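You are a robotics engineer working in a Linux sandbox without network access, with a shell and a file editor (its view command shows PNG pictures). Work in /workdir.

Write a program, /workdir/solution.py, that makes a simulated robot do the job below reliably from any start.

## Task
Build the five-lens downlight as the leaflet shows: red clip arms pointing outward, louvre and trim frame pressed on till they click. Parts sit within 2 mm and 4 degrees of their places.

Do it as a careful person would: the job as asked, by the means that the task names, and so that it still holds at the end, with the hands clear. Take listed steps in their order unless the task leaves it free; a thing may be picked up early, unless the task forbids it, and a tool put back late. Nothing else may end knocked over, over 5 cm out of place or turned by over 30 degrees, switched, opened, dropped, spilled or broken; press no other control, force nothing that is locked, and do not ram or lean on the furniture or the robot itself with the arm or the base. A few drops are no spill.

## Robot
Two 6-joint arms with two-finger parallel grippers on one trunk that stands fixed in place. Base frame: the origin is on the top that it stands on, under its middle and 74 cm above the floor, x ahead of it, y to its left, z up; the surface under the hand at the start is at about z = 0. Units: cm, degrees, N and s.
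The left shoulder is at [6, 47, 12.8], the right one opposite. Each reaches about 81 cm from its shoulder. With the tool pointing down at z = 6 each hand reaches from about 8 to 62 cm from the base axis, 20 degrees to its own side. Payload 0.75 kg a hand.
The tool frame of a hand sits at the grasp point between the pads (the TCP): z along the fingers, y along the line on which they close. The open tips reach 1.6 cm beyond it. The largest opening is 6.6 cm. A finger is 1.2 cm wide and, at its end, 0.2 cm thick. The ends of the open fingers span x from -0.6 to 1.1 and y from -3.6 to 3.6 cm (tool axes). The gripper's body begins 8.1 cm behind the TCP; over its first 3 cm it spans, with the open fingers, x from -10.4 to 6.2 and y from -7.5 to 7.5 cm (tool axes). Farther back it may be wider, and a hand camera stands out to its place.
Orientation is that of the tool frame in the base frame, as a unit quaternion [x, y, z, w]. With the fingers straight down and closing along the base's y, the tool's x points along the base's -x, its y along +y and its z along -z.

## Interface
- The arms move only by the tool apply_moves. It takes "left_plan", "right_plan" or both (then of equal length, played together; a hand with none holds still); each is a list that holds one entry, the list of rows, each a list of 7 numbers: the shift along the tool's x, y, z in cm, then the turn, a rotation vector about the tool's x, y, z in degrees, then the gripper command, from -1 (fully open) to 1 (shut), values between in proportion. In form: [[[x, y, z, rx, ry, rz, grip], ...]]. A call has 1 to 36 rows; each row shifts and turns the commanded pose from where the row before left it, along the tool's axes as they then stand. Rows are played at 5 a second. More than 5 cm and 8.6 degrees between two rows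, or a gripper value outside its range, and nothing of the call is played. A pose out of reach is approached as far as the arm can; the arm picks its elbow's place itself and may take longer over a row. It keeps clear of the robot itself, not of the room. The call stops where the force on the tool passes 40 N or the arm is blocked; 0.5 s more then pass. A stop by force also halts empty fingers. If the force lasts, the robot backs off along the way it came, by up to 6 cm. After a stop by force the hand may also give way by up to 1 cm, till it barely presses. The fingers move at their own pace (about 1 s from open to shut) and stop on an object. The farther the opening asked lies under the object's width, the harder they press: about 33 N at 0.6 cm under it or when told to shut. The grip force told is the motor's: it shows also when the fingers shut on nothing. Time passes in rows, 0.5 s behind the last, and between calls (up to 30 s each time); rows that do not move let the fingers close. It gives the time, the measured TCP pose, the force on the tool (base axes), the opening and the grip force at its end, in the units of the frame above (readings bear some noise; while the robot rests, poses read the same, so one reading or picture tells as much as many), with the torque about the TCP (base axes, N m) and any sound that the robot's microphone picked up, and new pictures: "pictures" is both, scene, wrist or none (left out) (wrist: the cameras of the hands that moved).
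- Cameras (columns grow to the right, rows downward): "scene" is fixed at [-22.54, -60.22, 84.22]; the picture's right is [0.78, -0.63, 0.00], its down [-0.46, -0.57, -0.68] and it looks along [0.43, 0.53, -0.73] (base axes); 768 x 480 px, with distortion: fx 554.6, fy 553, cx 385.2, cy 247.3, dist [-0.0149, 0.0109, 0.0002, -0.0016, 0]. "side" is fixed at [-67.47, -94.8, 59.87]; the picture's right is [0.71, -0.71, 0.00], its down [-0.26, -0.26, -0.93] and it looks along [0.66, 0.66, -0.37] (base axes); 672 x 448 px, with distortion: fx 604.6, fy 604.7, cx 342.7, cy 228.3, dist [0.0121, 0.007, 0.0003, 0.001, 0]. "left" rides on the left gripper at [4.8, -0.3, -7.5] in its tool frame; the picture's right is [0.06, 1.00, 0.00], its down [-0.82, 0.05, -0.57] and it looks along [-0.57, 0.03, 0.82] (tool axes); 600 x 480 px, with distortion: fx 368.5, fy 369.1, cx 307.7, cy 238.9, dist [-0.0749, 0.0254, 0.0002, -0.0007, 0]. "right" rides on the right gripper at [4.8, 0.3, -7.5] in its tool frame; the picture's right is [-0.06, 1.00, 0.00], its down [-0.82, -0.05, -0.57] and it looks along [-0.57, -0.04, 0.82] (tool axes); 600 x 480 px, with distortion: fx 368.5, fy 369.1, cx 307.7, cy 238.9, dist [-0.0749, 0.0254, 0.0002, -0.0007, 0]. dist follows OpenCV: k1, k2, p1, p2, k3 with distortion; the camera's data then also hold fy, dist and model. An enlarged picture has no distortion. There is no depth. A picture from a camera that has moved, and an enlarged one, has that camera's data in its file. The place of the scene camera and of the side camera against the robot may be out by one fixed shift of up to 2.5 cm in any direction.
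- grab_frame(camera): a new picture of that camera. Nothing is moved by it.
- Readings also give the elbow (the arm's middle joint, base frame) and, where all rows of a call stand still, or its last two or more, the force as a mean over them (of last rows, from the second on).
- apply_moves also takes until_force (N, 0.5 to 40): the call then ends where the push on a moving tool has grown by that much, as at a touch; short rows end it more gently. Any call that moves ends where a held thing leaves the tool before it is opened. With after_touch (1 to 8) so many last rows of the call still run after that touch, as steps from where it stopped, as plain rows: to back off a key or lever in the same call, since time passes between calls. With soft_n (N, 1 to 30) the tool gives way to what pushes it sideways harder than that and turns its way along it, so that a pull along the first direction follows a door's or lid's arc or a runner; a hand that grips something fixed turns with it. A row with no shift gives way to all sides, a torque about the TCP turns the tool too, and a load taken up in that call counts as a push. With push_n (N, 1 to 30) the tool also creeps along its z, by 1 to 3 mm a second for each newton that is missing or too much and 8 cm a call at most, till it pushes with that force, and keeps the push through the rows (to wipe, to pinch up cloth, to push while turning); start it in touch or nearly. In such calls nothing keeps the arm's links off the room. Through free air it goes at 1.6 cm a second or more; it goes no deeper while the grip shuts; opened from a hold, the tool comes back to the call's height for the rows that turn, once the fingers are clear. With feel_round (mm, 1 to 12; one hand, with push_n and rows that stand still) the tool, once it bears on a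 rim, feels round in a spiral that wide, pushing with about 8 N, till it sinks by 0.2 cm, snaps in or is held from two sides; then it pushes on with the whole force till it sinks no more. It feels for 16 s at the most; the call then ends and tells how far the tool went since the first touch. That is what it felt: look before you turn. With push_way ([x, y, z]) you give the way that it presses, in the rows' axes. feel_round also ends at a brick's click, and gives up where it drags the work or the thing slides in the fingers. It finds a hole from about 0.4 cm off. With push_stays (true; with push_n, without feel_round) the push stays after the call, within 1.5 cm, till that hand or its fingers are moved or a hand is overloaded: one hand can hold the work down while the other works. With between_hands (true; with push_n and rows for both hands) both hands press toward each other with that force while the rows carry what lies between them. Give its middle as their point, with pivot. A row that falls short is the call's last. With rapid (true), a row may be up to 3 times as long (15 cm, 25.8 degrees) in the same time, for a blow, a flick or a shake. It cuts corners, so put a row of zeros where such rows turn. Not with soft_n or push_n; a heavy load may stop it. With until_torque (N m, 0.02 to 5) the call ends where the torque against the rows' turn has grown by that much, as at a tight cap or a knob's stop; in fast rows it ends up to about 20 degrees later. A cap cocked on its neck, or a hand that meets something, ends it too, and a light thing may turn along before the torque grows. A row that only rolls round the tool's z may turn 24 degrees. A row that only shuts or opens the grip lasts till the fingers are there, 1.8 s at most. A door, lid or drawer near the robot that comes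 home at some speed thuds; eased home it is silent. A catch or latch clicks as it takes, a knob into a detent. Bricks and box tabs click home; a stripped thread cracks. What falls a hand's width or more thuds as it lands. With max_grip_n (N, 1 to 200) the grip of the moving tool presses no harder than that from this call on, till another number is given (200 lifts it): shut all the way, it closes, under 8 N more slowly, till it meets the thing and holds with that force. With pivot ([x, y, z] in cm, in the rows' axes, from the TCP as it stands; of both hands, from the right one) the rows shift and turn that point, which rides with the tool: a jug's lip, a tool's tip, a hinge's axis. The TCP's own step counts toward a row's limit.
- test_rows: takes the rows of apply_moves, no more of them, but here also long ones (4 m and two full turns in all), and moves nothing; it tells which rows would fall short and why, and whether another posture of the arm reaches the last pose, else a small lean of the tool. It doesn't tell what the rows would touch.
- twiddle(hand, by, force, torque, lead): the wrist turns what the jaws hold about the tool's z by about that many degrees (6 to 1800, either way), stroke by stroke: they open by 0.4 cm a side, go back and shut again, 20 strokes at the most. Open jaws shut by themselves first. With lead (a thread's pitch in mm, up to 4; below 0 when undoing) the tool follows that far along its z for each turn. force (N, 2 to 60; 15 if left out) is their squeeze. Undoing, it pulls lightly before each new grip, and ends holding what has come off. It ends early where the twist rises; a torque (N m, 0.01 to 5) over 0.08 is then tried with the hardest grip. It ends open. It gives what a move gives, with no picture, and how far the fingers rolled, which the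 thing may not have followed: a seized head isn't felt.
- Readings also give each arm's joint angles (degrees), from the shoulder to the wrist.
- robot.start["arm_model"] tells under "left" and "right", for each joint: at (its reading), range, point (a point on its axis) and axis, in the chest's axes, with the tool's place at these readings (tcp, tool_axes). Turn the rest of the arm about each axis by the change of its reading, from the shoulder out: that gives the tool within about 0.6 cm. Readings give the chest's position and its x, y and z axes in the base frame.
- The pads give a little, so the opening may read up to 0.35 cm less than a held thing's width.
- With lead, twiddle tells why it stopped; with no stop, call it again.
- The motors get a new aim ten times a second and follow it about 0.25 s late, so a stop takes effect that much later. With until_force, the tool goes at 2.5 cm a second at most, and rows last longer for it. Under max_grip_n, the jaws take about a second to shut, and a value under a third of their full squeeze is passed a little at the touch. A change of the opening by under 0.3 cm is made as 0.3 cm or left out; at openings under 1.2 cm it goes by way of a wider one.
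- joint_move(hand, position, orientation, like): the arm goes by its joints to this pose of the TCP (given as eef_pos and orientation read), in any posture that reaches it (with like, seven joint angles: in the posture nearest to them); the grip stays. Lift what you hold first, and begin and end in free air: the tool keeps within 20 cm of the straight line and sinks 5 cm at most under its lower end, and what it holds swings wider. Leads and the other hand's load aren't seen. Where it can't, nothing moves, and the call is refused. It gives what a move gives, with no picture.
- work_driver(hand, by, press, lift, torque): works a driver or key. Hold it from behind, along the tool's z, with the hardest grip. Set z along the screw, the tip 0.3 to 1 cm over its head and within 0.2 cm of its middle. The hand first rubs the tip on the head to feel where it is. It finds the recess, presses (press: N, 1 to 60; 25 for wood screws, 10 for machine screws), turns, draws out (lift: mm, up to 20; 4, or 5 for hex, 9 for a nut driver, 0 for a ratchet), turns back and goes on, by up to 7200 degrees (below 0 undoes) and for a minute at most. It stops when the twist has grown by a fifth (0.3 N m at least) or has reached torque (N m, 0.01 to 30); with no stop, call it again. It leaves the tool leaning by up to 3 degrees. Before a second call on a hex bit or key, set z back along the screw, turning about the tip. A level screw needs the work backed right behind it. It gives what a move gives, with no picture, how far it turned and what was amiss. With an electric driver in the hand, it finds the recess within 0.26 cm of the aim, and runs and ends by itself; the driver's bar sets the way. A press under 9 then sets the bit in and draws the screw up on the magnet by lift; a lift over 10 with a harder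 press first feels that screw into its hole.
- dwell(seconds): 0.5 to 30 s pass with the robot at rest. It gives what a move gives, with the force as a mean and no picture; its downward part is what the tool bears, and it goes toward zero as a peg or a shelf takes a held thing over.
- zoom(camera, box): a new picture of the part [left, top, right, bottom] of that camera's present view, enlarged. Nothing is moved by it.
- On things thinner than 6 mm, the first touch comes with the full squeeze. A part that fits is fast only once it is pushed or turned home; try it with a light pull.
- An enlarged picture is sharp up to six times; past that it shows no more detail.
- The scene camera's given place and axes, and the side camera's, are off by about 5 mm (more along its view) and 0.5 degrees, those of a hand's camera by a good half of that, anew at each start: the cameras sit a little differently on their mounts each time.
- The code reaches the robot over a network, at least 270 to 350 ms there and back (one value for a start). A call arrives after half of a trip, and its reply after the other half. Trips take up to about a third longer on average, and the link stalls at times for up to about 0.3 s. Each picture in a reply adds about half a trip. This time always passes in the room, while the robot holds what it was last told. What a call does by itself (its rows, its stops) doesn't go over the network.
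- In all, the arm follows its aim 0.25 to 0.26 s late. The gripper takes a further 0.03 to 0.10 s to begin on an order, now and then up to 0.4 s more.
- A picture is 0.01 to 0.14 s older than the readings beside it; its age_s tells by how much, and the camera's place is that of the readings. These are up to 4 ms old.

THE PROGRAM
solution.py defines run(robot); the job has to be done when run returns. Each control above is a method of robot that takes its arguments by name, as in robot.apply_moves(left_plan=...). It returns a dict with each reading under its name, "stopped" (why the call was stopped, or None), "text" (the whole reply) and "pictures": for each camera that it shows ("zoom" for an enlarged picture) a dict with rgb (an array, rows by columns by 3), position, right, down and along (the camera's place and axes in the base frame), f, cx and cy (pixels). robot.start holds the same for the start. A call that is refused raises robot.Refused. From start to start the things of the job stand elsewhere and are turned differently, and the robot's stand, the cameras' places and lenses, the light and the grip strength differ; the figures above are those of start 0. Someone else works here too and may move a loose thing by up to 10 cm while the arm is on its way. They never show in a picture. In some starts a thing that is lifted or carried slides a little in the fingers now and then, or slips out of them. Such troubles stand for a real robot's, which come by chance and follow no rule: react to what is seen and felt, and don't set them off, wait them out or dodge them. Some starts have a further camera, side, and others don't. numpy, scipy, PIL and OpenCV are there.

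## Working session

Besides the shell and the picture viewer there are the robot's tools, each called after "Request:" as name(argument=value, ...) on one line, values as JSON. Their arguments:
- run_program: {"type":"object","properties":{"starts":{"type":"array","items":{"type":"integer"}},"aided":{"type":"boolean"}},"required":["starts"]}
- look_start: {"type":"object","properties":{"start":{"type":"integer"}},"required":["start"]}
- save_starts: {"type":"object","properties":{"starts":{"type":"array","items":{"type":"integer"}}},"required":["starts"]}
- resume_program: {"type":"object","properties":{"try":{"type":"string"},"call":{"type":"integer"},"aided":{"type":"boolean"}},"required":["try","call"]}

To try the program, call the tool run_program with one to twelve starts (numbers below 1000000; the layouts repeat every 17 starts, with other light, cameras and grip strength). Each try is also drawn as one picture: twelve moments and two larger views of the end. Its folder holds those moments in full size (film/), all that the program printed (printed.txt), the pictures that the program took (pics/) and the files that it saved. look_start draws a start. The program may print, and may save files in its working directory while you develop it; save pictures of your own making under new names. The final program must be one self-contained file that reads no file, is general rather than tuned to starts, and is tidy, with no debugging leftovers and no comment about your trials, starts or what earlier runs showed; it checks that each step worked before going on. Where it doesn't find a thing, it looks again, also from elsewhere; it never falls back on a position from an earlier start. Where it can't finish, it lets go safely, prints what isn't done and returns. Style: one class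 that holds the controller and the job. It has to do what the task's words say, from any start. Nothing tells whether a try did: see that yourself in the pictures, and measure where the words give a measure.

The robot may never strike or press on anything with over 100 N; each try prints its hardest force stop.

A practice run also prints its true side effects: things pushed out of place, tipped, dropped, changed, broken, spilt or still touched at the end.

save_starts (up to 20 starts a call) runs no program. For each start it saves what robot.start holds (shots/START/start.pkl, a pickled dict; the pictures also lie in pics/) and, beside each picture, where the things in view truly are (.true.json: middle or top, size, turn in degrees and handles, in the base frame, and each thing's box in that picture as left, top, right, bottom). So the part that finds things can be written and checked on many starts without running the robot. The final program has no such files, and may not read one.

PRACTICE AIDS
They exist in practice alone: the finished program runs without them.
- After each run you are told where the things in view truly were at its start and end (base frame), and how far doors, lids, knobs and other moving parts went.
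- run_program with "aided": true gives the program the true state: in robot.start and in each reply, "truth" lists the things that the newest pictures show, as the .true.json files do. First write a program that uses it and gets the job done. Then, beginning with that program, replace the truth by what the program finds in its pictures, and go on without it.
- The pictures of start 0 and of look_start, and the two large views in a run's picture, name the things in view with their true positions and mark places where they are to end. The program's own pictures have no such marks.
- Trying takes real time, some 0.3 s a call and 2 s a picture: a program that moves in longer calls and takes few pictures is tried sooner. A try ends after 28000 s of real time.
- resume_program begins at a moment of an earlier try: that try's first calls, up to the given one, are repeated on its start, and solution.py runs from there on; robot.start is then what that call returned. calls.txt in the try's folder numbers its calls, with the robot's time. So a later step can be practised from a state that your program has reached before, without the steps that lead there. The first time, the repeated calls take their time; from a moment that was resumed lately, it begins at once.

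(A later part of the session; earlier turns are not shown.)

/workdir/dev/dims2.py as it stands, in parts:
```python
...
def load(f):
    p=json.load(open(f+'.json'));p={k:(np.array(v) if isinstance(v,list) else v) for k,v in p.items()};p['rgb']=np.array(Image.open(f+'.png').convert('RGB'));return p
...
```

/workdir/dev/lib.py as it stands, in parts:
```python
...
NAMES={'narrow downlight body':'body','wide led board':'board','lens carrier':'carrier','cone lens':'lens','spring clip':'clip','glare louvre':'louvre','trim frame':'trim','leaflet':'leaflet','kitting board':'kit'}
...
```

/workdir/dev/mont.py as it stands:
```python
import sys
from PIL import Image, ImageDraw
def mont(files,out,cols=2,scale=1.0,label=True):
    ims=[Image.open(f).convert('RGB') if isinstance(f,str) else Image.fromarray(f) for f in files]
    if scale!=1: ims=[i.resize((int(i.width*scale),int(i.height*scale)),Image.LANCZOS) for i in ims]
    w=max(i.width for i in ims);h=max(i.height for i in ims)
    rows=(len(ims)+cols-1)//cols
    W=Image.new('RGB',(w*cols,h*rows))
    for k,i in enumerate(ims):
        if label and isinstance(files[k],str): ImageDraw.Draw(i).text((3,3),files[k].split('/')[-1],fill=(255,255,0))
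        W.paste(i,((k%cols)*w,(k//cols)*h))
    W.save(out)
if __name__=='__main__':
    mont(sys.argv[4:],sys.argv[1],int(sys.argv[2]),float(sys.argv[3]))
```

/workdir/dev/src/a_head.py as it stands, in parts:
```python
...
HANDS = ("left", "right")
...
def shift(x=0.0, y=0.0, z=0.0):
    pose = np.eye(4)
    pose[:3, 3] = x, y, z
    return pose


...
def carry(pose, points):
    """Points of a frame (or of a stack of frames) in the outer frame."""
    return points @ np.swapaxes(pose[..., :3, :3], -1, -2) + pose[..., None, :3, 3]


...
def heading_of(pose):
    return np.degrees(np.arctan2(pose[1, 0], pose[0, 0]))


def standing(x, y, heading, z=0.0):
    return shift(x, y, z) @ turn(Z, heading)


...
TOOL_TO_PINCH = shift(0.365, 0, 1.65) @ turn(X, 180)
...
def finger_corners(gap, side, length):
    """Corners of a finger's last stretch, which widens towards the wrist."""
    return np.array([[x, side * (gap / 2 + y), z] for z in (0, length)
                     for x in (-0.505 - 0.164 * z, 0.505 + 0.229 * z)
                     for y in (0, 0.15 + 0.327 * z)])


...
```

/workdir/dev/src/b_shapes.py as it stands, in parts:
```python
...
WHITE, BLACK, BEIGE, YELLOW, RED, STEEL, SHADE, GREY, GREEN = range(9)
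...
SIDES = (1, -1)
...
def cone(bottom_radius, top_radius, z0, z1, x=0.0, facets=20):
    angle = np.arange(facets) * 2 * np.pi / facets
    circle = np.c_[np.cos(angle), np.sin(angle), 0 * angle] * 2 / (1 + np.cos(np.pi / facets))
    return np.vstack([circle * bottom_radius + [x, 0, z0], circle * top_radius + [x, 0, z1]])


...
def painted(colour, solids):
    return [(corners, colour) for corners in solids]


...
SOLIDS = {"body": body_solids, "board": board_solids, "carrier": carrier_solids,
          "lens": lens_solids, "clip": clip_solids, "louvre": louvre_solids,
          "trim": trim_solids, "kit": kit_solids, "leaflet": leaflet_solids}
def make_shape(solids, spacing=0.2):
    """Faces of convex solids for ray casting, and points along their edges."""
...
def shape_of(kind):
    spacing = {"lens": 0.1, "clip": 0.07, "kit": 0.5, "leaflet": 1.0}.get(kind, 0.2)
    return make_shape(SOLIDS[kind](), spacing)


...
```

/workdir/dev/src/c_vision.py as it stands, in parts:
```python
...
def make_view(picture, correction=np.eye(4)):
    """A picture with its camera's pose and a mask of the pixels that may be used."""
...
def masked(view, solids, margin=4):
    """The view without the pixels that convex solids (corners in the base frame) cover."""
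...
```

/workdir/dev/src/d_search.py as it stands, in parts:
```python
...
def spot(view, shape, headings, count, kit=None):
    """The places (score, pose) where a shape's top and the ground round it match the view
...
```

```bash
cd /workdir; cat dev/src/c_vision.py dev/src/d_search.py
```

```text
# ----------------------------------------------------------------------- vision

OPPONENTS = np.array([[1, 1, 1], [-3, 6, -3], [3, 0, -3]], np.float32) / 3


def make_view(picture, correction=np.eye(4)):
    """A picture with its camera's pose and a mask of the pixels that may be used."""
    axes = np.array([picture["right"], picture["down"], picture["along"]]).T
    camera = shift(*picture["position"])
    camera[:3, :3] = Rotation.from_matrix(axes).as_matrix()
    rgb = np.asarray(picture["rgb"], np.float32)
    free = np.zeros(rgb.shape[:2], np.uint8)
    free[3:-3, 3:-3] = 1
    return SimpleNamespace(
        camera=camera @ correction, rgb=cv2.GaussianBlur(rgb, (0, 0), 0.7), free=free,
        focal=np.array([picture["f"], picture.get("fy", picture["f"])]),
        centre=np.array([picture["cx"], picture["cy"]]), lens=picture.get("dist", np.zeros(5)))


def project(view, points):
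    """Pixels of points in the base frame; those behind the camera fall far outside."""
    x, y, z = np.moveaxis((points - view.camera[:3, 3]) @ view.camera[:3, :3], -1, 0)
    z = np.maximum(z, 1e-3)
    x, y = x / z, y / z
    k1, k2, p1, p2 = view.lens[:4]
    r2 = np.minimum(x * x + y * y, 2.0)
    gain = 1 + k1 * r2 + k2 * r2 * r2
    flat = np.stack([x * gain + 2 * p1 * x * y + p2 * (r2 + 2 * x * x),
                     y * gain + 2 * p2 * x * y + p1 * (r2 + 2 * y * y)], -1)
    return np.clip(flat, -20, 20) * view.focal + view.centre


def pixel_index(view, pixels):
    """Row and column of each pixel, held within the picture."""
    rows, columns = view.free.shape
    return (np.clip(pixels[..., 1] + 0.5, 0, rows - 1).astype(int),
            np.clip(pixels[..., 0] + 0.5, 0, columns - 1).astype(int))


def masked(view, solids, margin=4):
    """The view without the pixels that convex solids (corners in the base frame) cover."""
    free = view.free.copy()
    for corners in solids:
        corners = np.vstack([corners, (corners[:, None] + corners).reshape(-1, 3) / 2])
        hull = cv2.convexHull(project(view, corners).round().astype(np.int32))
        cv2.fillConvexPoly(free, hull, 0)
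        cv2.polylines(free, [hull], True, 0, 2 * margin)
    return SimpleNamespace(**{**vars(view), "free": free})


def outline(view, shape, pose, others=()):
    """The edge points of a shape that the view should show, with their steps in colour."""
    eye = view.camera[:3, 3]
    sight = shape.points - carry(inv(pose), eye[None])
    first, second = ((normal * sight).sum(1) < 0 for normal in shape.normals)
    sharp = (shape.normals[0] * shape.normals[1]).sum(1) < 0.6
    index = np.flatnonzero((first != second) | (first & sharp))
    index = index[view.free[pixel_index(view, project(view, carry(pose, shape.points[index])))] > 0]
    rays = carry(pose, shape.points[index]) - eye
    across = np.cross(rays, shape.tangents[index] @ pose[:3, :3].T)
    broadside = norm(across, axis=1) > 0.2 * norm(rays, axis=1)
    across *= (norm(rays, axis=1) / (norm(across, axis=1) + 1e-9) / view.focal[0])[:, None]
    pairs = np.vstack([rays + across, rays - across])
    depth = np.full(len(pairs), np.inf)
    colour = np.tile(PALETTE[GREEN], (len(pairs), 1))
    for thing, where in [(shape, pose), *others]:
        reach, face = cast(thing, where, eye, pairs)
        nearer = reach < depth
        depth[nearer], face = reach[nearer], face[nearer]
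        light = 0.6 + 0.4 * np.maximum(thing.planes[face, :3] @ where[2, :3], 0)
        colour[nearer] = PALETTE[thing.colours[face]] * light[:, None]
    step = np.subtract(*np.split(colour, 2))
    shown = np.abs(np.minimum(*np.split(depth, 2)) - 1) < 0.02
    keep = shown & broadside & (norm(step, axis=1) > 8)
    index, spots = index[keep], rays[keep] + eye
    pixels = project(view, spots)
    along = project(view, spots + 1e-3 * shape.tangents[index] @ pose[:3, :3].T) - pixels
    normal = along[:, ::-1] * [1, -1] / norm(along, axis=1)[:, None]
    normal *= np.sign(((project(view, spots + across[keep]) - pixels) * normal).sum(1))[:, None]
    contrast = step[keep] @ OPPONENTS.T
    return SimpleNamespace(points=shape.points[index], normal=normal,
                           hue=contrast / norm(contrast, axis=1)[:, None],
                           weight=np.clip(norm(contrast, axis=1) / 120, 0.2, 1))


def edge_offsets(view, edges, pixels, reach):
    """How far along its normal each expected edge is found, and how strong it is there."""
    span = np.arange(-reach - 1, reach + 1.01, 0.5)
    lines = (pixels[:, None] + edges.normal[:, None] * span[:, None]).astype(np.float32)
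    profile = cv2.remap(view.rgb, lines, None, cv2.INTER_LINEAR, borderMode=cv2.BORDER_REPLICATE)
    slope = profile[:, 2:] - profile[:, :-2]
    size, hue = norm(slope, axis=2), slope @ OPPONENTS.T
    alike = (hue * edges.hue[:, None]).sum(2) > 0.1 * norm(hue, axis=2)
    before, here, after = size[:, :-2], size[:, 1:-1], size[:, 2:]
    peak = (here >= after) & (here > before) & alike[:, 1:-1]
    peak &= view.free[pixel_index(view, lines[:, 2:-2])] > 0
    score = peak * np.sqrt(here) * np.exp(-(span[2:-2] / reach) ** 2)
    best = np.arange(len(score)), score.argmax(1)
    bend = before[best] - 2 * here[best] + after[best] - 1e-6
    offset = span[2:-2][best[1]] + 0.25 * np.clip((before[best] - after[best]) / bend, -1, 1)
    return offset, np.clip(here[best] / 20, 0, 1) * peak[best]


def fit(view, shape, pose, others=(), reaches=(9, 7, 5, 4, 3, 2, 2), spread=(2.0, 5.0)):
    """Fit a pose to the picture's edges.  It strays from the given one by about spread
    (cm, degrees) where they say little.  Also returns the share of edges that were found."""
    start, support = pose, 0.0
    prior = np.repeat(spread, 3) ** -2.0
    for reach in reaches:
        edges = outline(view, shape, pose, others)
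        if len(edges.points) < 12:
            return start, 0.0
        spots = carry(pose, edges.points)
        pixels = project(view, spots)
        offset, strength = edge_offsets(view, edges, pixels, reach)
        slide = ((project(view, spots + 1e-4 * np.eye(3)[:, None]) - pixels) * edges.normal).sum(2).T
        rates = np.c_[slide, np.radians(np.cross(spots - pose[:3, 3], slide))] * 1e4
        step, home = np.zeros(6), between(pose, start)
        for _ in range(5):
            miss = (offset - rates @ step) / (reach / 3.5)
            weight = edges.weight * strength / (1 + miss ** 2) ** 2 / reach
            step = np.linalg.solve(rates.T @ (rates * weight[:, None]) + np.diag(prior),
                                   rates.T @ (weight * offset) + prior * home)
        pose = moved(pose, step)
        found = strength * np.exp(-(offset - rates @ step) ** 2)
        support = found @ edges.weight / edges.weight.sum()
    return pose, support


def align(view, shape, pose, reach, headings=(0,)):
    """The pose slid across the picture, by up to reach pixels, to where its edges match best."""
    if "slopes" not in vars(view):
        soft = cv2.GaussianBlur(view.rgb, (0, 0), 2.2) @ OPPONENTS.T
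        slopes = np.stack([cv2.Sobel(soft, -1, 1, 0), cv2.Sobel(soft, -1, 0, 1)], 2) / 8
        view.slopes = slopes / (norm(slopes, axis=(2, 3), keepdims=True) + 4)
    steps = np.array(list(product(range(-reach, reach + 1, 3), repeat=2)))
    best, result = -np.inf, pose
    for heading in headings:
        trial = pose @ turn(Z, heading)
        edges = outline(view, shape, trial)
        if len(edges.points) < 12:
            continue
        some = np.linspace(0, len(edges.points) - 1, 160).astype(int)
        spots = carry(trial, edges.points[some])
        index = pixel_index(view, project(view, spots) + steps[:, None])
        match = np.einsum("snij,ni,nj->sn", view.slopes[index], edges.normal[some], edges.hue[some])
        score = np.where(view.free[index] > 0, match, 0.1) @ edges.weight[some] / edges.weight[some].sum()
        score -= 0.03 * (steps ** 2).sum(1) / reach ** 2
        if score.max() > best:
            best, middle = score.max(), spots.mean(0)
            rates = project(view, middle + 1e-3 * view.camera[:3, :2].T) - project(view, middle)
            slide = view.camera[:3, :2] @ np.linalg.solve(rates.T * 1e3, steps[score.argmax()])
            result = shift(*slide) @ trial
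    return result


# ---------------------------------------------------------- searching the table

CELL = 0.3
TABLE_X, TABLE_Y = np.meshgrid(np.arange(-24, 68, CELL), np.arange(-66, 62, CELL), indexing="ij")


def colour_classes(view):
    """How much each pixel looks like each colour, with the green mat as white balance."""
    red, green, blue = np.moveaxis(view.rgb, -1, 0)
    mat = (green > 1.25 * red) & (green > 1.08 * blue) & (green > 40)
    balance = PALETTE[GREEN] / np.median(view.rgb[mat], 0) if mat.mean() > 0.01 else 1.0
    red, green, blue = np.moveaxis(view.rgb * np.float32(balance), -1, 0)
    light = (red + green + blue) / 3
    greenness = (green - np.maximum(red, blue)) / (light + 10)
    warmth = ((red + green) / 2 - blue) / (light + 10)
    redness = (red - green) / (light + 10)

    def ramp(value, start, end):
        return np.clip((value - start) / (end - start), 0, 1)

    classes = np.zeros((len(PALETTE),) + light.shape, np.float32)
    classes[GREEN] = ramp(greenness, 0.06, 0.13) * ramp(light, 15, 30)
    plain = 1 - classes[GREEN]
    classes[WHITE] = plain * ramp(light, 125, 185) * ramp(warmth, 0.26, 0.16)
    classes[BLACK] = plain * ramp(light, 90, 55)
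    classes[BEIGE] = ramp(warmth, 0.08, 0.16) * ramp(light, 95, 135) * ramp(redness, 0.4, 0.25)
    classes[YELLOW] = ramp(warmth, 0.14, 0.4) * ramp(light, 100, 140) * ramp(redness, 0.6, 0.4)
    classes[RED] = ramp(redness, 0.25, 0.55) * ramp((green - blue) / (light + 10), 0.5, 0.35)
    classes[GREY] = plain * ramp(light, 50, 75) * ramp(light, 200, 170) * ramp(np.abs(warmth), 0.18, 0.1)
    return classes


def table_map(view, height):
    """The view's colour classes laid out on the table's grid, for things of that height.
    Cells that the view does not show hold a middling value."""
    if "maps" not in vars(view):
        view.maps, view.classes = {}, colour_classes(view)
        view.classes[:, view.free == 0] = 0.3
    level = round(height / 0.6)
    if level not in view.maps:
        grid = np.stack([TABLE_X, TABLE_Y, np.full(TABLE_X.shape, level * 0.6)], -1)
        rows, columns = pixel_index(view, project(view, grid))
        view.maps[level] = np.ascontiguousarray(view.classes[:, rows, columns])
    return view.maps[level]


def template(shape):
    """Points on a shape's top by colour, and a ring of points on the ground round it."""
    size = (shape.high - shape.low)[:2]
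    spacing = np.sqrt(size.prod() / 500)
    axes = [np.arange(low + spacing / 2, high, spacing) for low, high in zip(shape.low[:2], shape.high)]
    eye = np.array([0, 0, 500.0])
    rays = np.stack(np.meshgrid(*axes, [0.0]), -1).reshape(-1, 3) - eye
    reach, face = cast(shape, np.eye(4), eye, rays)
    hit = np.isfinite(reach)
    spots, colours = eye + rays[hit] * reach[hit, None], shape.colours[face[hit]]
    groups = {colour: spots[colours == colour] for colour in set(colours) - {STEEL, SHADE}}
    groups = {colour: points[np.linspace(0, len(points) - 1, 37).astype(int)]
              for colour, points in groups.items() if len(points) > 8}
    circle = cone(1, 1, 0, 0)[:20, None, :2] * (0.45 + 0.01 * size.max())
    rim = cv2.convexHull(np.float32(shape.corners[:, :2] + circle).reshape(-1, 2))[:, 0]
    rim = np.vstack([rim, rim[:1]])
    run = np.r_[0, np.cumsum(norm(np.diff(rim, axis=0), axis=1))]
    marks = np.linspace(0, run[-1], 36, endpoint=False)
    ring = np.c_[np.interp(marks, run, rim[:, 0]), np.interp(marks, run, rim[:, 1]), 0 * marks]
    return groups, ring, np.bincount(colours, minlength=len(PALETTE))[list(groups)].argmax()


def spot(view, shape, headings, count, kit=None):
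    """The places (score, pose) where a shape's top and the ground round it match the view
    best.  The ground is the green mat, or the grey kitting board at the pose kit."""
    groups, ring, largest = template(shape)
    main = list(groups)[largest]
    on_kit = 0.0
    if kit is not None:
        local = carry(inv(kit), np.stack([TABLE_X, TABLE_Y, 0 * TABLE_X], -1))
        on_kit = (np.abs(local) < shape_of("kit").high + 3).all(-1)
    levels = [table_map(view, z) for z in (0, min(shape.high[2], 6.0))]
    ground = np.max([np.maximum(level[GREEN], level[GREY] * on_kit) for level in levels], 0)
    ground = ground.astype(np.float32)
    width = int((shape.high - shape.low)[:2].min() / CELL)
    present = table_map(view, groups[main][:, 2].min())[main]
    likely = cv2.blur(np.float32(present > 0.4), (width, width)) > 0.15
    likely &= cv2.blur(np.float32(ground > 0.5), (2 * width + 6,) * 2) > 0.2
    stride = 1 + (width > 30) * 2
    likely[np.arange(likely.shape[0]) % stride > 0] = False
    likely[:, np.arange(likely.shape[1]) % stride > 0] = False
    cells = np.flatnonzero(likely)

    def mean_over(points, heading, layers):
        steps = np.round(carry(turn(Z, heading), points)[:, :2] / CELL).astype(int) @ [ground.shape[1], 1]
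        return np.mean([layer.take(cells + step, mode="clip") for step, layer in zip(steps, layers)], 0)

    scores = np.zeros((len(headings), len(cells)))
    for row, heading in zip(scores, headings):
        inside = [mean_over(points, heading, [table_map(view, z)[colour] for z in points[:, 2]])
                  for colour, points in groups.items()]
        row[:] = (inside[largest] + np.mean(inside, 0)) / 2 * mean_over(ring, heading, [ground] * len(ring))
    x, y, best, found = TABLE_X.flat[cells], TABLE_Y.flat[cells], scores.max(0), []
    while len(found) < count and best.max(initial=0) > 0.1:
        i = best.argmax()
        found.append((best[i], standing(x[i], y[i], headings[scores[:, i].argmax()])))
        best[np.hypot(x - x[i], y - y[i]) < max(2.0, 0.6 * shape.high[0])] = 0
    return found
```

```bash
cd /workdir; cat dev/src/e_motion.py; cat dev/lib.py dev/t_spot.py; ls dev/x_*
```

```text
# ------------------------------------------------------------- controller and job

SIDE_WALL, FRONT_WALL = 60.0, 64.0  # the arms keep inside these
MAST_BALLS = np.array([[0, 0, 2.5, 6.0]] + [[-0.27 * z, 0, z, 3.8] for z in range(8, 70, 4)])
FOOT_BALLS = np.array([[x, y, z, r] for x, y, _ in SHOULDER.values() for z, r in ((0, 8), (11, 6))])
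PARKED = {"left": standing(32, 44, 180, 22), "right": standing(32, -47, 180, 22)}


class Downlight:
    """Drives the two arms and builds the downlight step by step."""

    def __init__(self, robot):
        self.robot = robot
        self.state = robot.start
        self.random = np.random.default_rng(0)
        self.aim = {hand: self.pose(hand) for hand in HANDS}
        self.slack = {hand: np.zeros(6) for hand in HANDS}
        self.opening = {hand: FULL_GAP for hand in HANDS}
        self.held = {hand: None for hand in HANDS}
        self.things = []

    # ---- readings

    def pose(self, hand):
        tool = shift(*self.state[f"{hand}_eef_pos"])
        tool[:3, :3] = Rotation.from_quat(self.state[f"{hand}_orientation"]).as_matrix()
        return tool @ TOOL_TO_PINCH

    def joints(self, hand):
        return posture(hand, self.pose(hand))

    def gap(self, hand):
        return self.state[f"{hand}_finger_gap"]

    # ---- moving

    def rows(self, hand, poses):
        tools = [pose @ inv(TOOL_TO_PINCH) for pose in [self.aim[hand], *poses]]
        grip = 1 - 2 * self.opening[hand] / FULL_GAP
        return [[*map(float, seen_from(a, b)), grip] for a, b in zip(tools, tools[1:])]

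    def play(self, hand, poses, rest=1, **options):
        """Lead the commanded pose through poses.  Returns False if the call was cut short."""
        poses = list(poses)
        poses += [poses[-1] if poses else self.aim[hand]] * rest
        for first in range(0, len(poses), 36):
            batch = poses[first:first + 36]
            lag = posture(hand, self.aim[hand]) - self.joints(hand)
            plan = {f"{hand}_plan": [self.rows(hand, batch)]}
            self.state = self.robot.apply_moves(**plan, **options)
            if self.state["stopped"] or "out of reach" in self.state["text"]:
                self.aim[hand], self.slack[hand] = self.pose(hand), np.zeros(6)
                return False
            self.aim[hand] = batch[-1]
            taken_up = np.nan_to_num(posture(hand, batch[-1]) - self.joints(hand) - lag)
            self.slack[hand] = np.clip(self.slack[hand] + taken_up, -DEAD_BAND, DEAD_BAND)
        return True

    def lead(self, hand, change):
        """What each joint's command needs in addition to get over its friction."""
        share = np.clip(np.abs(change) / [0.04, 0.08, 0.08, 0.08, 0.08, 0.12], 0, 1) ** 2
        return share * (DEAD_BAND * np.sign(change) - self.slack[hand]) * [1, 1, 1, 0, 0, 1]

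    def glide(self, hand, goal, pace=1.5, rest=1, **options):
        """Move the measured pose along a straight line to goal, pace cm to a row."""
        here = self.pose(hand)
        step = between(here, goal)
        count = int(max(norm(step[:3]) / pace, norm(step[3:]) / (3 * pace))) + 1
        line = np.array([moved(here, step * n / count) for n in range(count + 1)])
        changes = posture(hand, line[1:]) - posture(hand, here)
        if np.isnan(changes).any() or np.abs(changes).max() > 120:
            return False
        commands = posture(hand, self.aim[hand]) + self.lead(hand, changes[-1]) + changes
        return self.play(hand, hand_pose(hand, commands), rest, **options)

    def settle(self, hand, goal, within=0.06, tries=10):
        """Nudge the hand until it rests on goal, above all in x, y and heading."""
        weights = np.array([30, 30, 6, 1, 1, 5.0])
        for _ in range(tries):
            error = between(self.pose(hand), goal)
            if norm(error[:2]) < within and np.all(
                    np.abs(error[2:]) < np.array([0.1, 0.7, 0.7, 0.1]) + 2.5 * within):
                return True
            if norm(error[:3]) > 1.5:
                return False
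            error[2:5] -= np.clip(error[2:5], [-0.08, -0.4, -0.4], [0.08, 0.4, 0.4])
            rates = jacobian(hand, self.joints(hand)) * weights[:, None]
            change = np.linalg.solve(rates.T @ rates + np.diag([1, 8, 4, 1, 1, 0.2]),
                                     rates.T @ (weights * error))
            command = (posture(hand, self.aim[hand]) + self.lead(hand, change)
                       + change * [1, 1, 1, 0.8, 0.8, 1])
            if not self.play(hand, [hand_pose(hand, command)]):
                return False
        return False

    def set_opening(self, hand, opening):
        self.opening[hand] = float(np.clip(opening, 0, FULL_GAP))
        self.play(hand, [], rest=2)

    # ---- keeping clear

    def obstacles(self, ignore=()):
        """Planes that bound each thing known to be on the table."""
        for thing in self.things:
            if thing.pose is not None and not any(thing is other for other in ignore):
                for planes in thing.bounds:
                    yield planes @ inv(thing.pose)

    def clearance(self, balls, ignore=(), floor=0.0):
        """Least distance from balls to the table and the things on it."""
        centres, radii = balls[..., :3], balls[..., 3]
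        room = centres[..., 2] - floor
        for planes in self.obstacles(ignore):
            room = np.minimum(room, (centres @ planes[:, :3].T + planes[:, 3]).max(-1))
        return (room - radii).min(-1)

    def arm_room(self, hand, joints, extra=None, ignore=(), floor=0.0):
        """Least distance from an arm to the room, the things and the rest of the robot."""
        balls = arm_balls(hand, np.nan_to_num(joints), extra)
        other = HANDS[hand == "left"]
        trunk = np.vstack([MAST_BALLS, arm_balls(other, self.joints(other), finger_balls(5)[::8])])
        room = self.clearance(balls, ignore, floor)
        room = np.minimum(room, ([FRONT_WALL, SIDE_WALL] - balls[..., :2] - balls[..., 3:]).min((-1, -2)))
        for mine, fixed in ((balls, trunk), (balls[..., len(UPPER_ARM_BALLS) + 1:, :], FOOT_BALLS)):
            square = ((mine[..., :3] ** 2).sum(-1)[..., None] + (fixed[:, :3] ** 2).sum(-1)
                      - 2 * mine[..., :3] @ fixed[:, :3].T)
            apart = np.sqrt(np.maximum(square, 0)) - mine[..., 3:] - fixed[:, 3]
            room = np.minimum(room, apart.min((-1, -2)))
        return np.where(joint_room(hand, joints) < 0, -9.0, room)

    def load_balls(self, hand):
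        """Balls round the fingertips and round what they hold, with a margin."""
        balls = [[0, side * self.gap(hand) / 2, z, 1.5] for side in SIDES for z in (1, 5)]
        part = self.held[hand]
        if part:
            shape = shape_of(part.kind)
            middle, radius = (shape.low + shape.high) / 2, norm((shape.high - shape.low)[1:]) / 2
            for x in np.linspace(shape.low[0], shape.high[0], 7):
                balls.append([*carry(part.in_hand, np.array([[x, *middle[1:]]]))[0], radius])
        return np.array(balls)

    def routes(self, hand, start, end):
        """Lists of postures that lead clear of everything from start to end, shortest first."""
        extra, ignore = self.load_balls(hand), [self.held[hand]]

        def room(joints):
            return self.arm_room(hand, joints, extra, ignore, floor=2.5)

        def clear(a, b):
            line = np.linspace(a, b, int(np.abs(b - a).max() / 3) + 3)
            return room(line).min() >= min(0.5, room(a) - 0.3, room(b) - 0.3)

        if clear(start, end):
            yield [end]
        middle = (start + end) / 2
        for size in (8, 20, 40):
            detours = middle + self.random.normal(size=(120, 6)) * size * [1, 1, 1, 0.6, 0.6, 2]
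            detours = detours[room(detours) > 2]
            for via in detours[np.argsort(norm(detours - middle, axis=1))][:25]:
                if clear(start, via) and clear(via, end):
                    yield [via, end]
        for _ in range(150):
            vias = np.array([start, end]) + self.random.normal(size=(2, 6)) * [15, 20, 25, 10, 20, 30]
            if room(vias).min() > 2 and clear(start, vias[0]) and clear(*vias) and clear(vias[1], end):
                yield [*vias, end]

    def path(self, hand, postures, pace):
        """Hand poses along straight joint moves, no more than pace cm apart."""
        poses = []
        for a, b in zip(postures, postures[1:]):
            time = np.linspace(0, 1, 41)
            line = hand_pose(hand, a + (b - a) * time[:, None])
            steps = np.array([between(p, q) for p, q in zip(line, line[1:])])
            cost = np.maximum((norm(steps[:, :3], axis=1) + 0.03 * norm(steps[:, 3:], axis=1)) / pace,
                              norm(steps[:, 3:], axis=1) / 7.5)
            total = np.r_[0, np.cumsum(cost + 1e-6)]
            marks = np.cumsum([0.4, 0.7] + [1.0] * int(max(total[-1] - 1, 0)) + [0.7, 0.35])
            share = np.interp(marks / marks[-1] * total[-1], total, time)
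            poses += list(hand_pose(hand, a + (b - a) * share[:, None]))
        return poses

    def passable(self, hand, poses):
        """Whether the robot's own check lets the hand follow poses."""
        stride = len(poses) // 35 + 1
        rows = self.rows(hand, poses[::-1][::stride][::-1])
        try:
            return "fall short" not in self.robot.test_rows(**{f"{hand}_plan": [rows]})["text"]
        except self.robot.Refused:
            return False

    def travel(self, hand, goal):
        """Bring the hand through free air to goal.  Returns whether it got there."""
        start, end = posture(hand, self.aim[hand]), posture(hand, goal)
        if joint_room(hand, end) < -3:
            return False
        for _, route in zip(range(6), self.routes(hand, start, end)):
            poses = self.path(hand, [start, *route], 3.0 if self.held[hand] else 4.5)
            if self.passable(hand, poses):
                arrived = self.play(hand, poses, rest=2)
                last = end - [start, *route][-2]
                if arrived:
                    self.slack[hand] = np.where(np.abs(last) > 2, DEAD_BAND * np.sign(last), self.slack[hand])
                return arrived
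        return False

    def vantages(self, hand, target, distance):
        """Hand poses from which the camera sees target, the most convenient first."""
        angles = np.array(list(product(range(0, 360, 15), (-5, 10, 25, 40))), float)
        slant = turn(Z, angles[:, 0]) @ turn(Y, angles[:, 1])
        poses = shift(*target) @ slant @ shift(z=distance) @ turn(Y, -27) @ shift(-4.4, 0, -9.15)
        joints = posture(hand, poses)
        room = self.arm_room(hand, joints, self.load_balls(hand), [self.held[hand]], floor=4.0)
        sight = carry(shift(*target) @ slant, np.array([[0, 0, z] for z in np.linspace(4, distance, 12)]))
        hidden = (norm(sight[:, :, None] - MAST_BALLS[:, :3], axis=-1) < MAST_BALLS[:, 3]).any((1, 2))
        cost = (np.abs(np.nan_to_num(joints) - self.joints(hand)).max(1) / 6 + np.abs(angles[:, 1] - 10)
                + 40 * hidden - 2 * np.minimum(room, 4))
        return [poses[i] for i in np.argsort(cost) if room[i] > 1]
import glob,pickle,json,sys,time
for _f in sorted(glob.glob('/workdir/dev/src/*.py')): exec(compile(open(_f).read(),_f,'exec'))
sys.path.insert(0,'/workdir/dev')
from mont import mont
np.set_printoptions(precision=2,suppress=True,linewidth=170)
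NAMES={'narrow downlight body':'body','wide led board':'board','lens carrier':'carrier','cone lens':'lens','spring clip':'clip','glare louvre':'louvre','trim frame':'trim','leaflet':'leaflet','kitting board':'kit'}
def truth(s,cams=('scene','side','left','right')):
    seen={}
    for c in cams:
        try: L=json.load(open(f'/workdir/shots/{s}/pics/000_{c}.true.json'))
        except FileNotFoundError: continue
        for t in (L if isinstance(L,list) else L['things']):
            if t['name'] in NAMES: seen[(t['name'],tuple(t['centre']))]=dict(t,kind=NAMES[t['name']])
    return list(seen.values())
def start(s): return pickle.load(open(f'/workdir/shots/{s}/start.pkl','rb'))
def draw(view,items,k=1,crop=None,gamma=.7):
    im=cv2.resize((255*(view.rgb.clip(0,255)/255)**gamma*np.where(view.free>0,1,.6)[...,None]).astype(np.uint8),None,fx=k,fy=k,interpolation=cv2.INTER_CUBIC);al=[]
    for n,(sh,pose,*o) in enumerate(items):
        e=outline(view,sh,pose,o[0] if o else ())
        if len(e.points)==0: continue
        px=project(view,carry(pose,e.points));al.append(px)
        for u in px: cv2.circle(im,tuple(int(round(16*v)) for v in(u+.5)*k-.5),10,[(255,0,255),(0,0,255),(255,128,0)][n%3],-1,cv2.LINE_AA,4)
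    if crop and al:
        al=np.vstack(al);a=np.maximum((al.min(0)-crop)*k,0).astype(int);b=((al.max(0)+crop)*k).astype(int);im=im[a[1]:b[1],a[0]:b[0]]
    return im
exec(open('/workdir/dev/lib.py').read())
SH={k:shape_of(k) for k in SOLIDS};SH['clip']=make_shape(painted(RED,[cone(.65,.65,.5,.6)]));SH['lens']=make_shape(painted(WHITE,[cone(1.1,1.1,1.5,1.6)]))
H={'lens':[0],'clip':[0],'leaflet':np.arange(-20,21,4),'kit':np.arange(0,360,6)}
res={k:[] for k in SH};tm={k:0 for k in SH}
for s in eval(sys.argv[1]):
    D=start(s);T=truth(s)
    for c in('scene','side','left','right'):
        v=make_view(D['pictures'][c])
        if c in HANDS:
            P=shift(*D[c+'_eef_pos']);P[:3,:3]=Rotation.from_quat(D[c+'_orientation']).as_matrix();P=P@TOOL_TO_PINCH
            v=masked(v,[carry(P,finger_corners(6.6,g,7.2)) for g in SIDES],20)
        for k in SH:
            t0=time.time();f=spot(v,SH[k],H.get(k,np.arange(0,180,6)),{'lens':7,'clip':4}.get(k,2));tm[k]+=time.time()-t0
            for sc,p in f:
                tt=[t for t in T if t['kind']==k]
                if not tt: continue
                e=[norm(p[:2,3]-t['centre'][:2]) for t in tt];t=tt[np.argmin(e)]
                res[k].append((sc,min(e),abs((heading_of(p)-t['yaw']-90*(k=='leaflet')+90)%180-90) if k not in('lens','clip') else 0,s,c,p[:2,3]))
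for k,r in res.items():
    good=[x for x in r if x[1]<4.5 and x[2]<15];bad=sorted([x for x in r if not(x[1]<4.5 and x[2]<15)],key=lambda x:-x[0])
    print(k,'t%.1f'%tm[k],'good',len(good),np.percentile([x[0] for x in good],[5,25,50,75,95]),'err',np.percentile([x[1] for x in good],[50,95]))
    print('    bad',*['%.2f(%d %s %.0f,%.0f e%.0f)'%(x[0],x[3],x[4],*x[5],x[1]) for x in bad[:6]])
dev/x_mast.py
dev/x_survey.py
```

```bash
cd /workdir; cat dev/x_survey.py; cat dev/mont.py; ls runs; ls runs/015_start24 runs/015_start24/* | head -40; python3 -c "
import pickle
D,L=pickle.load(open('runs/015_start24/survey.pkl','rb'))
for t in D['truth']: print(t)
print([(str(l[0])[:30],l[1]) for l in L])
"
```

```text
import pickle
np.set_printoptions(precision=2,suppress=True,linewidth=170)
def run(robot):
    d=Downlight(robot);log=[]
    lf=SimpleNamespace(kind='leaflet',pose=standing(46,0,0),bounds=[shape_of('leaflet').planes.astype(float)]);d.things.append(lf)
    def snap(cam,tag):
        p=robot.grab_frame(camera=cam)['pictures'][cam];log.append((tag,cam,p,{k:v for k,v in d.state.items() if k!='pictures'}))
    for h in HANDS: d.travel(h,PARKED[h]);snap(h,'parked')
    snap('scene','parked')
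    o=[]
    for h,g in(('left',1),('right',-1)):
        for t in((38,30),(30,6),(8,8),(14,26)):
            V=d.vantages(h,(t[0],g*t[1],0),42)
            o.append(any(d.travel(h,v) for v in V[:3]))
            snap(h,t)
        if h=='left':
            for t in robot.start['truth']:
                if t['name']=='spring clip' or (t['name']=='cone lens' and (t['tilt']>5 or t['centre'][2]>1.2)):
                    V=d.vantages(h,(*t['centre'][:2],1),22)
                    o.append(any(d.travel(h,v) for v in V[:3]));snap(h,t)
        d.travel(h,PARKED[h])
    print(o)
    pickle.dump((robot.start,log),open('survey.pkl','wb'))
import sys
from PIL import Image, ImageDraw
def mont(files,out,cols=2,scale=1.0,label=True):
    ims=[Image.open(f).convert('RGB') if isinstance(f,str) else Image.fromarray(f) for f in files]
    if scale!=1: ims=[i.resize((int(i.width*scale),int(i.height*scale)),Image.LANCZOS) for i in ims]
    w=max(i.width for i in ims);h=max(i.height for i in ims)
    rows=(len(ims)+cols-1)//cols
    W=Image.new('RGB',(w*cols,h*rows))
    for k,i in enumerate(ims):
        if label and isinstance(files[k],str): ImageDraw.Draw(i).text((3,3),files[k].split('/')[-1],fill=(255,255,0))
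        W.paste(i,((k%cols)*w,(k//cols)*h))
    W.save(out)
if __name__=='__main__':
    mont(sys.argv[4:],sys.argv[1],int(sys.argv[2]),float(sys.argv[3]))
002_start0
003_start0
004_start0
005_start0
006_start9
007_start9
008_start17
009_start17
010_start17
011_start17
012_start0
012_start2
013_start2
014_start2
015_start24
015_start25
015_start30
015_start31
runs/015_start24/calls.txt
runs/015_start24/film.png
runs/015_start24/printed.txt
runs/015_start24/solution.py
runs/015_start24/survey.pkl

runs/015_start24:
calls.txt
film
film.png
pics
printed.txt
solution.py
survey.pkl

runs/015_start24/film:
00_0s.png
01_7s.png
02_8s.png
03_15s.png
04_23s.png
05_29s.png
06_29s.png
07_36s.png
08_43s.png
09_48s.png
10_54s.png
11_59s.png

runs/015_start24/pics:
000_left.json
000_left.png
000_right.json
000_right.png
000_scene.json
000_scene.png
000_side.json
000_side.png
003_left.json
003_left.png
{'name': 'narrow downlight body', 'centre': [30.4, 0.9, 1.4], 'size': [16.2, 3.4, 2.8], 'yaw': -119.0, 'tilt': 0, 'foot_top_z': [0.0, 2.8]}
{'name': 'wide led board', 'centre': [31.3, 21.9, 1.7], 'size': [13.6, 2.6, 0.3], 'yaw': -91.0, 'tilt': 0, 'foot_top_z': [1.5, 1.8]}
{'name': 'lens carrier', 'centre': [10.2, -7.4, 0.7], 'size': [13.7, 2.7, 1.3], 'yaw': 69.0, 'tilt': 0, 'foot_top_z': [0.0, 1.3]}
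{'name': 'cone lens', 'centre': [45.0, 22.9, 0.8], 'size': [2.4, 2.4, 1.6], 'yaw': 170.0, 'tilt': 0, 'foot_top_z': [0.0, 1.6]}
{'name': 'cone lens', 'centre': [25.9, 28.8, 1.4], 'size': [2.4, 2.4, 1.6], 'yaw': 90.0, 'tilt': 0, 'foot_top_z': [0.6, 2.2]}
{'name': 'cone lens', 'centre': [16.1, 24.6, 0.8], 'size': [2.4, 2.4, 1.6], 'yaw': 43.0, 'tilt': 0, 'foot_top_z': [0.0, 1.6]}
{'name': 'cone lens', 'centre': [50.7, 27.6, 0.8], 'size': [2.4, 2.4, 1.6], 'yaw': 101.0, 'tilt': 0, 'foot_top_z': [0.0, 1.6]}
{'name': 'cone lens', 'centre': [29.2, 12.1, 1.4], 'size': [2.4, 2.4, 1.6], 'yaw': 0.0, 'tilt': 0, 'foot_top_z': [0.6, 2.2]}
{'name': 'spring clip', 'centre': [16.7, 7.6, 0.3], 'size': [4.0, 1.7, 2.7], 'yaw': 161.0, 'tilt': 31, 'foot_top_z': [-1.9, 2.5]}
{'name': 'spring clip', 'centre': [14.8, 29.0, 0.3], 'size': [4.0, 1.7, 2.7], 'yaw': -9.0, 'tilt': 31, 'foot_top_z': [-1.9, 2.5]}
{'name': 'glare louvre', 'centre': [34.1, -29.3, 1.3], 'size': [14.4, 3.4, 2.6], 'yaw': 70.0, 'tilt': 0, 'foot_top_z': [0.0, 2.6]}
{'name': 'trim frame', 'centre': [42.5, -9.9, 0.6], 'size': [16.3, 5.4, 1.2], 'yaw': 72.0, 'tilt': 0, 'foot_top_z': [0.0, 1.2]}
{'name': 'kitting board', 'centre': [31.3, 21.9, 1.0], 'size': [22.0, 17.0, 1.9], 'yaw': -91.0, 'tilt': 0, 'foot_top_z': [0.0, 1.9]}
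{'name': 'leaflet', 'centre': [59.9, 0.5, 13.3], 'size': [42.0, 19.3, 26.5], 'yaw': -91.0, 'tilt': 0, 'foot_top_z': [0.0, 26.5]}
[('parked', 'left'), ('parked', 'right'), ('parked', 'scene'), ('(38, 30)', 'left'), ('(30, 6)', 'left'), ('(8, 8)', 'left'), ('(14, 26)', 'left'), ("{'name': 'cone lens', 'centre'", 'left'), ("{'name': 'cone lens', 'centre'", 'left'), ("{'name': 'spring clip', 'centr", 'left'), ("{'name': 'spring clip', 'centr", 'left'), ('(38, 30)', 'right'), ('(30, 6)', 'right'), ('(8, 8)', 'right'), ('(14, 26)', 'right')]
```

View /workdir/start0/pics/000_scene.png

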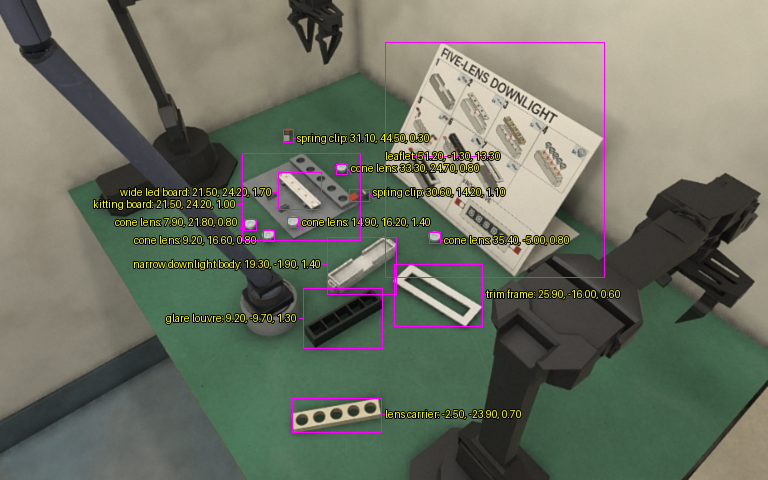

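```bash
cd /workdir; cat > /tmp/m.py <<'E'
exec(open('/workdir/dev/lib.py').read())
D,L=pickle.load(open('runs/015_start24/survey.pkl','rb'))
mont([np.asarray(l[2]['rgb']) for l in L if l[1]!='scene'][2:],'v/a.png',4,.7)
E
python3 /tmp/m.py
```

```text
(no output)
```

View /workdir/v/a.png

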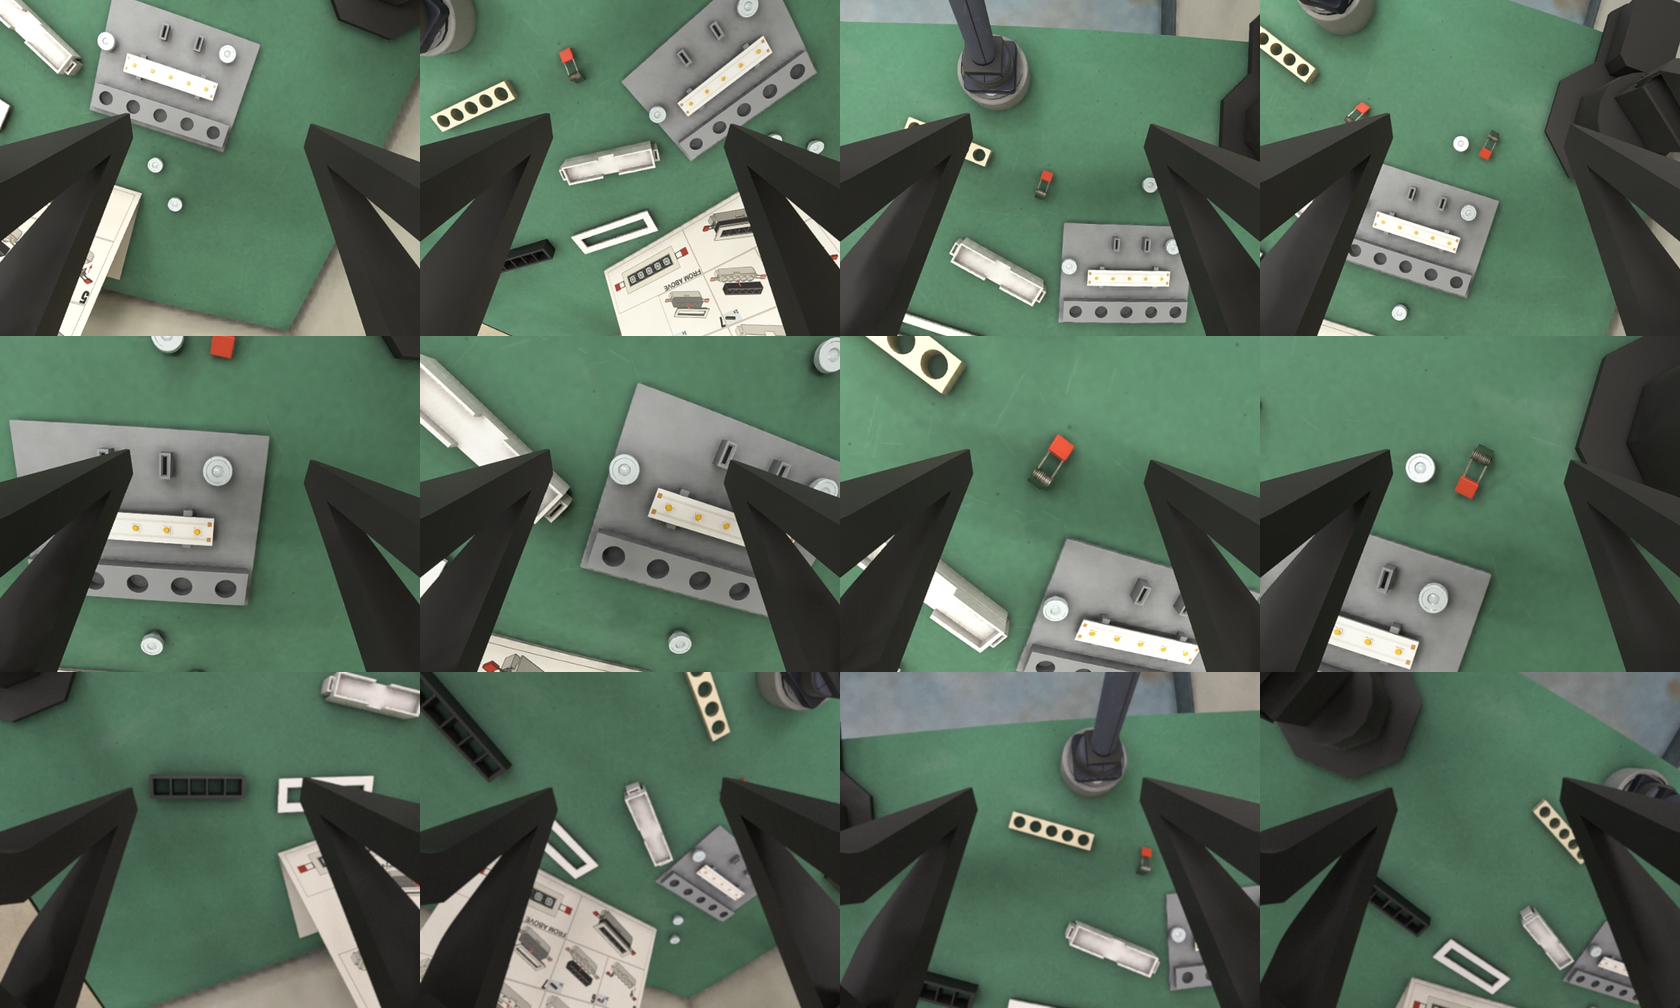

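```bash
cd /workdir; cat > dev/t_spot.py <<'E'
exec(open('/workdir/dev/lib.py').read())
SH={k:shape_of(k) for k in SOLIDS};SH['clip']=make_shape(painted(RED,[cone(.65,.65,.5,.6)]));SH['lens']=make_shape(painted(WHITE,[cone(1.1,1.1,1.5,1.6)]))
H={'lens':[0],'clip':[0],'leaflet':np.arange(-20,21,4),'kit':np.arange(0,360,6)}
res={k:[] for k in SH};tm={k:0 for k in SH}
def pinch(D,c):
    P=shift(*D[c+'_eef_pos']);P[:3,:3]=Rotation.from_quat(D[c+'_orientation']).as_matrix();return P@TOOL_TO_PINCH
for s in eval(sys.argv[1]):
    D,L=pickle.load(open(f'runs/015_start{s}/survey.pkl','rb'));T=[dict(t,kind=NAMES[t['name']]) for t in D['truth'] if t['name'] in NAMES]
    for n,(tag,c,p,st) in enumerate(L):
        v=make_view(p)
        if c in HANDS: v=masked(v,[carry(pinch(st,c),finger_corners(6.6,g,7.2)) for g in SIDES],20)
        kt=[t for t in T if t['kind']=='kit'][0];kit=standing(*kt['centre'][:2],kt['yaw'])
        for k in SH:
            t0=time.time();f=spot(v,SH[k],H.get(k,np.arange(0,180,6)),{'lens':7,'clip':4}.get(k,2),kit if k in('lens','clip','board') else None);tm[k]+=time.time()-t0
            for sc,p in f:
                tt=[t for t in T if t['kind']==k]
                if not tt: continue
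                e=[norm(p[:2,3]-t['centre'][:2]) for t in tt];t=tt[np.argmin(e)]
                res[k].append((sc,min(e),abs((heading_of(p)-t['yaw']-90*(k=='leaflet')+90)%180-90) if k not in('lens','clip') else 0,s,c+str(n),p[:2,3]))
for k,r in res.items():
    good=[x for x in r if x[1]<5 and x[2]<15];bad=sorted([x for x in r if not(x[1]<5 and x[2]<15)],key=lambda x:-x[0])
    print(k,'t%.1f'%tm[k],'good',len(good),np.percentile([x[0] for x in good]+[0],[5,25,50,75,95]),'err',np.percentile([x[1] for x in good]+[0],[50,95]))
    print('    bad',*['%.2f(%d %s %.0f,%.0f e%.0f)'%(x[0],x[3],x[4],*x[5],x[1]) for x in bad[:6]])
E
time timeout 500 python3 dev/t_spot.py "[24,25]"
```

```text
body t2.6 good 14 [0.25 0.49 0.68 0.81 0.85] err [2.5  4.68]
    bad 0.63(24 scene2 47,-13 e21) 0.61(24 right11 29,-5 e6) 0.59(24 left4 45,-11 e19) 0.59(24 right12 30,-6 e7) 0.59(24 right14 43,-13 e18) 0.54(25 left4 39,-27 e38)
board t0.8 good 31 [0.32 0.42 0.5  0.72 0.83] err [3.29 4.74]
    bad 0.55(24 left3 32,28 e6) 0.51(24 left6 33,28 e6) 0.51(25 left6 33,31 e7) 0.48(25 scene2 34,31 e7) 0.48(25 left4 33,31 e7) 0.47(24 left7 33,27 e6)
carrier t0.8 good 12 [0.14 0.54 0.65 0.89 0.96] err [2.83 4.36]
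    bad 0.63(24 right13 15,-5 e5) 0.51(25 left4 54,-59 e49) 0.47(25 right13 24,-15 e6) 0.40(25 left4 49,-60 e48) 0.39(24 right12 15,-4 e6) 0.29(24 right14 11,-16 e9)
lens t0.3 good 52 [0.45 0.64 0.83 0.92 0.97] err [1.58 4.62]
    bad 0.89(25 left4 38,-22 e38) 0.88(25 scene2 33,19 e10) 0.88(24 right12 45,17 e6) 0.87(24 left4 41,-13 e28) 0.87(24 left9 32,17 e6) 0.87(24 left4 46,-11 e29)
clip t0.7 good 24 [0.12 0.44 0.58 0.66 0.79] err [2.12 3.42]
    bad
louvre t0.9 good 12 [0.23 0.42 0.55 0.68 0.83] err [1.9  4.61]
    bad 0.73(24 scene2 1,-17 e36) 0.68(25 scene2 2,20 e31) 0.59(25 right14 26,-8 e6) 0.59(25 right15 27,-8 e7) 0.56(24 right12 39,-28 e5) 0.51(24 right14 39,-27 e6)
trim t0.5 good 11 [0.15 0.46 0.6  0.83 0.87] err [3.13 4.11]
    bad 0.54(24 scene2 47,-8 e5) 0.52(24 left4 43,-16 e6) 0.49(25 left4 40,-23 e8) 0.48(24 right11 57,-21 e18) 0.48(25 right12 43,-38 e7) 0.47(24 right12 33,-3 e12)
kit t0.7 good 10 [0.23 0.59 0.68 0.72 0.83] err [1.43 3.83]
    bad 0.57(24 left8 30,19 e4) 0.57(25 scene2 34,18 e7) 0.56(24 left7 30,25 e3) 0.54(24 scene2 34,28 e6) 0.54(25 left9 30,23 e2) 0.51(25 left5 31,22 e2)
leaflet t6.9 good 0 [0. 0. 0. 0. 0.] err [0. 0.]
    bad 0.46(24 scene2 53,3 e8) 0.43(24 scene2 43,-2 e17) 0.34(25 scene2 48,-9 e14) 0.34(24 left4 59,-9 e10) 0.34(25 scene2 53,-5 e8) 0.33(24 left4 53,-12 e15)
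real	0m15.079s
user	0m14.591s
sys	0m0.667s
```

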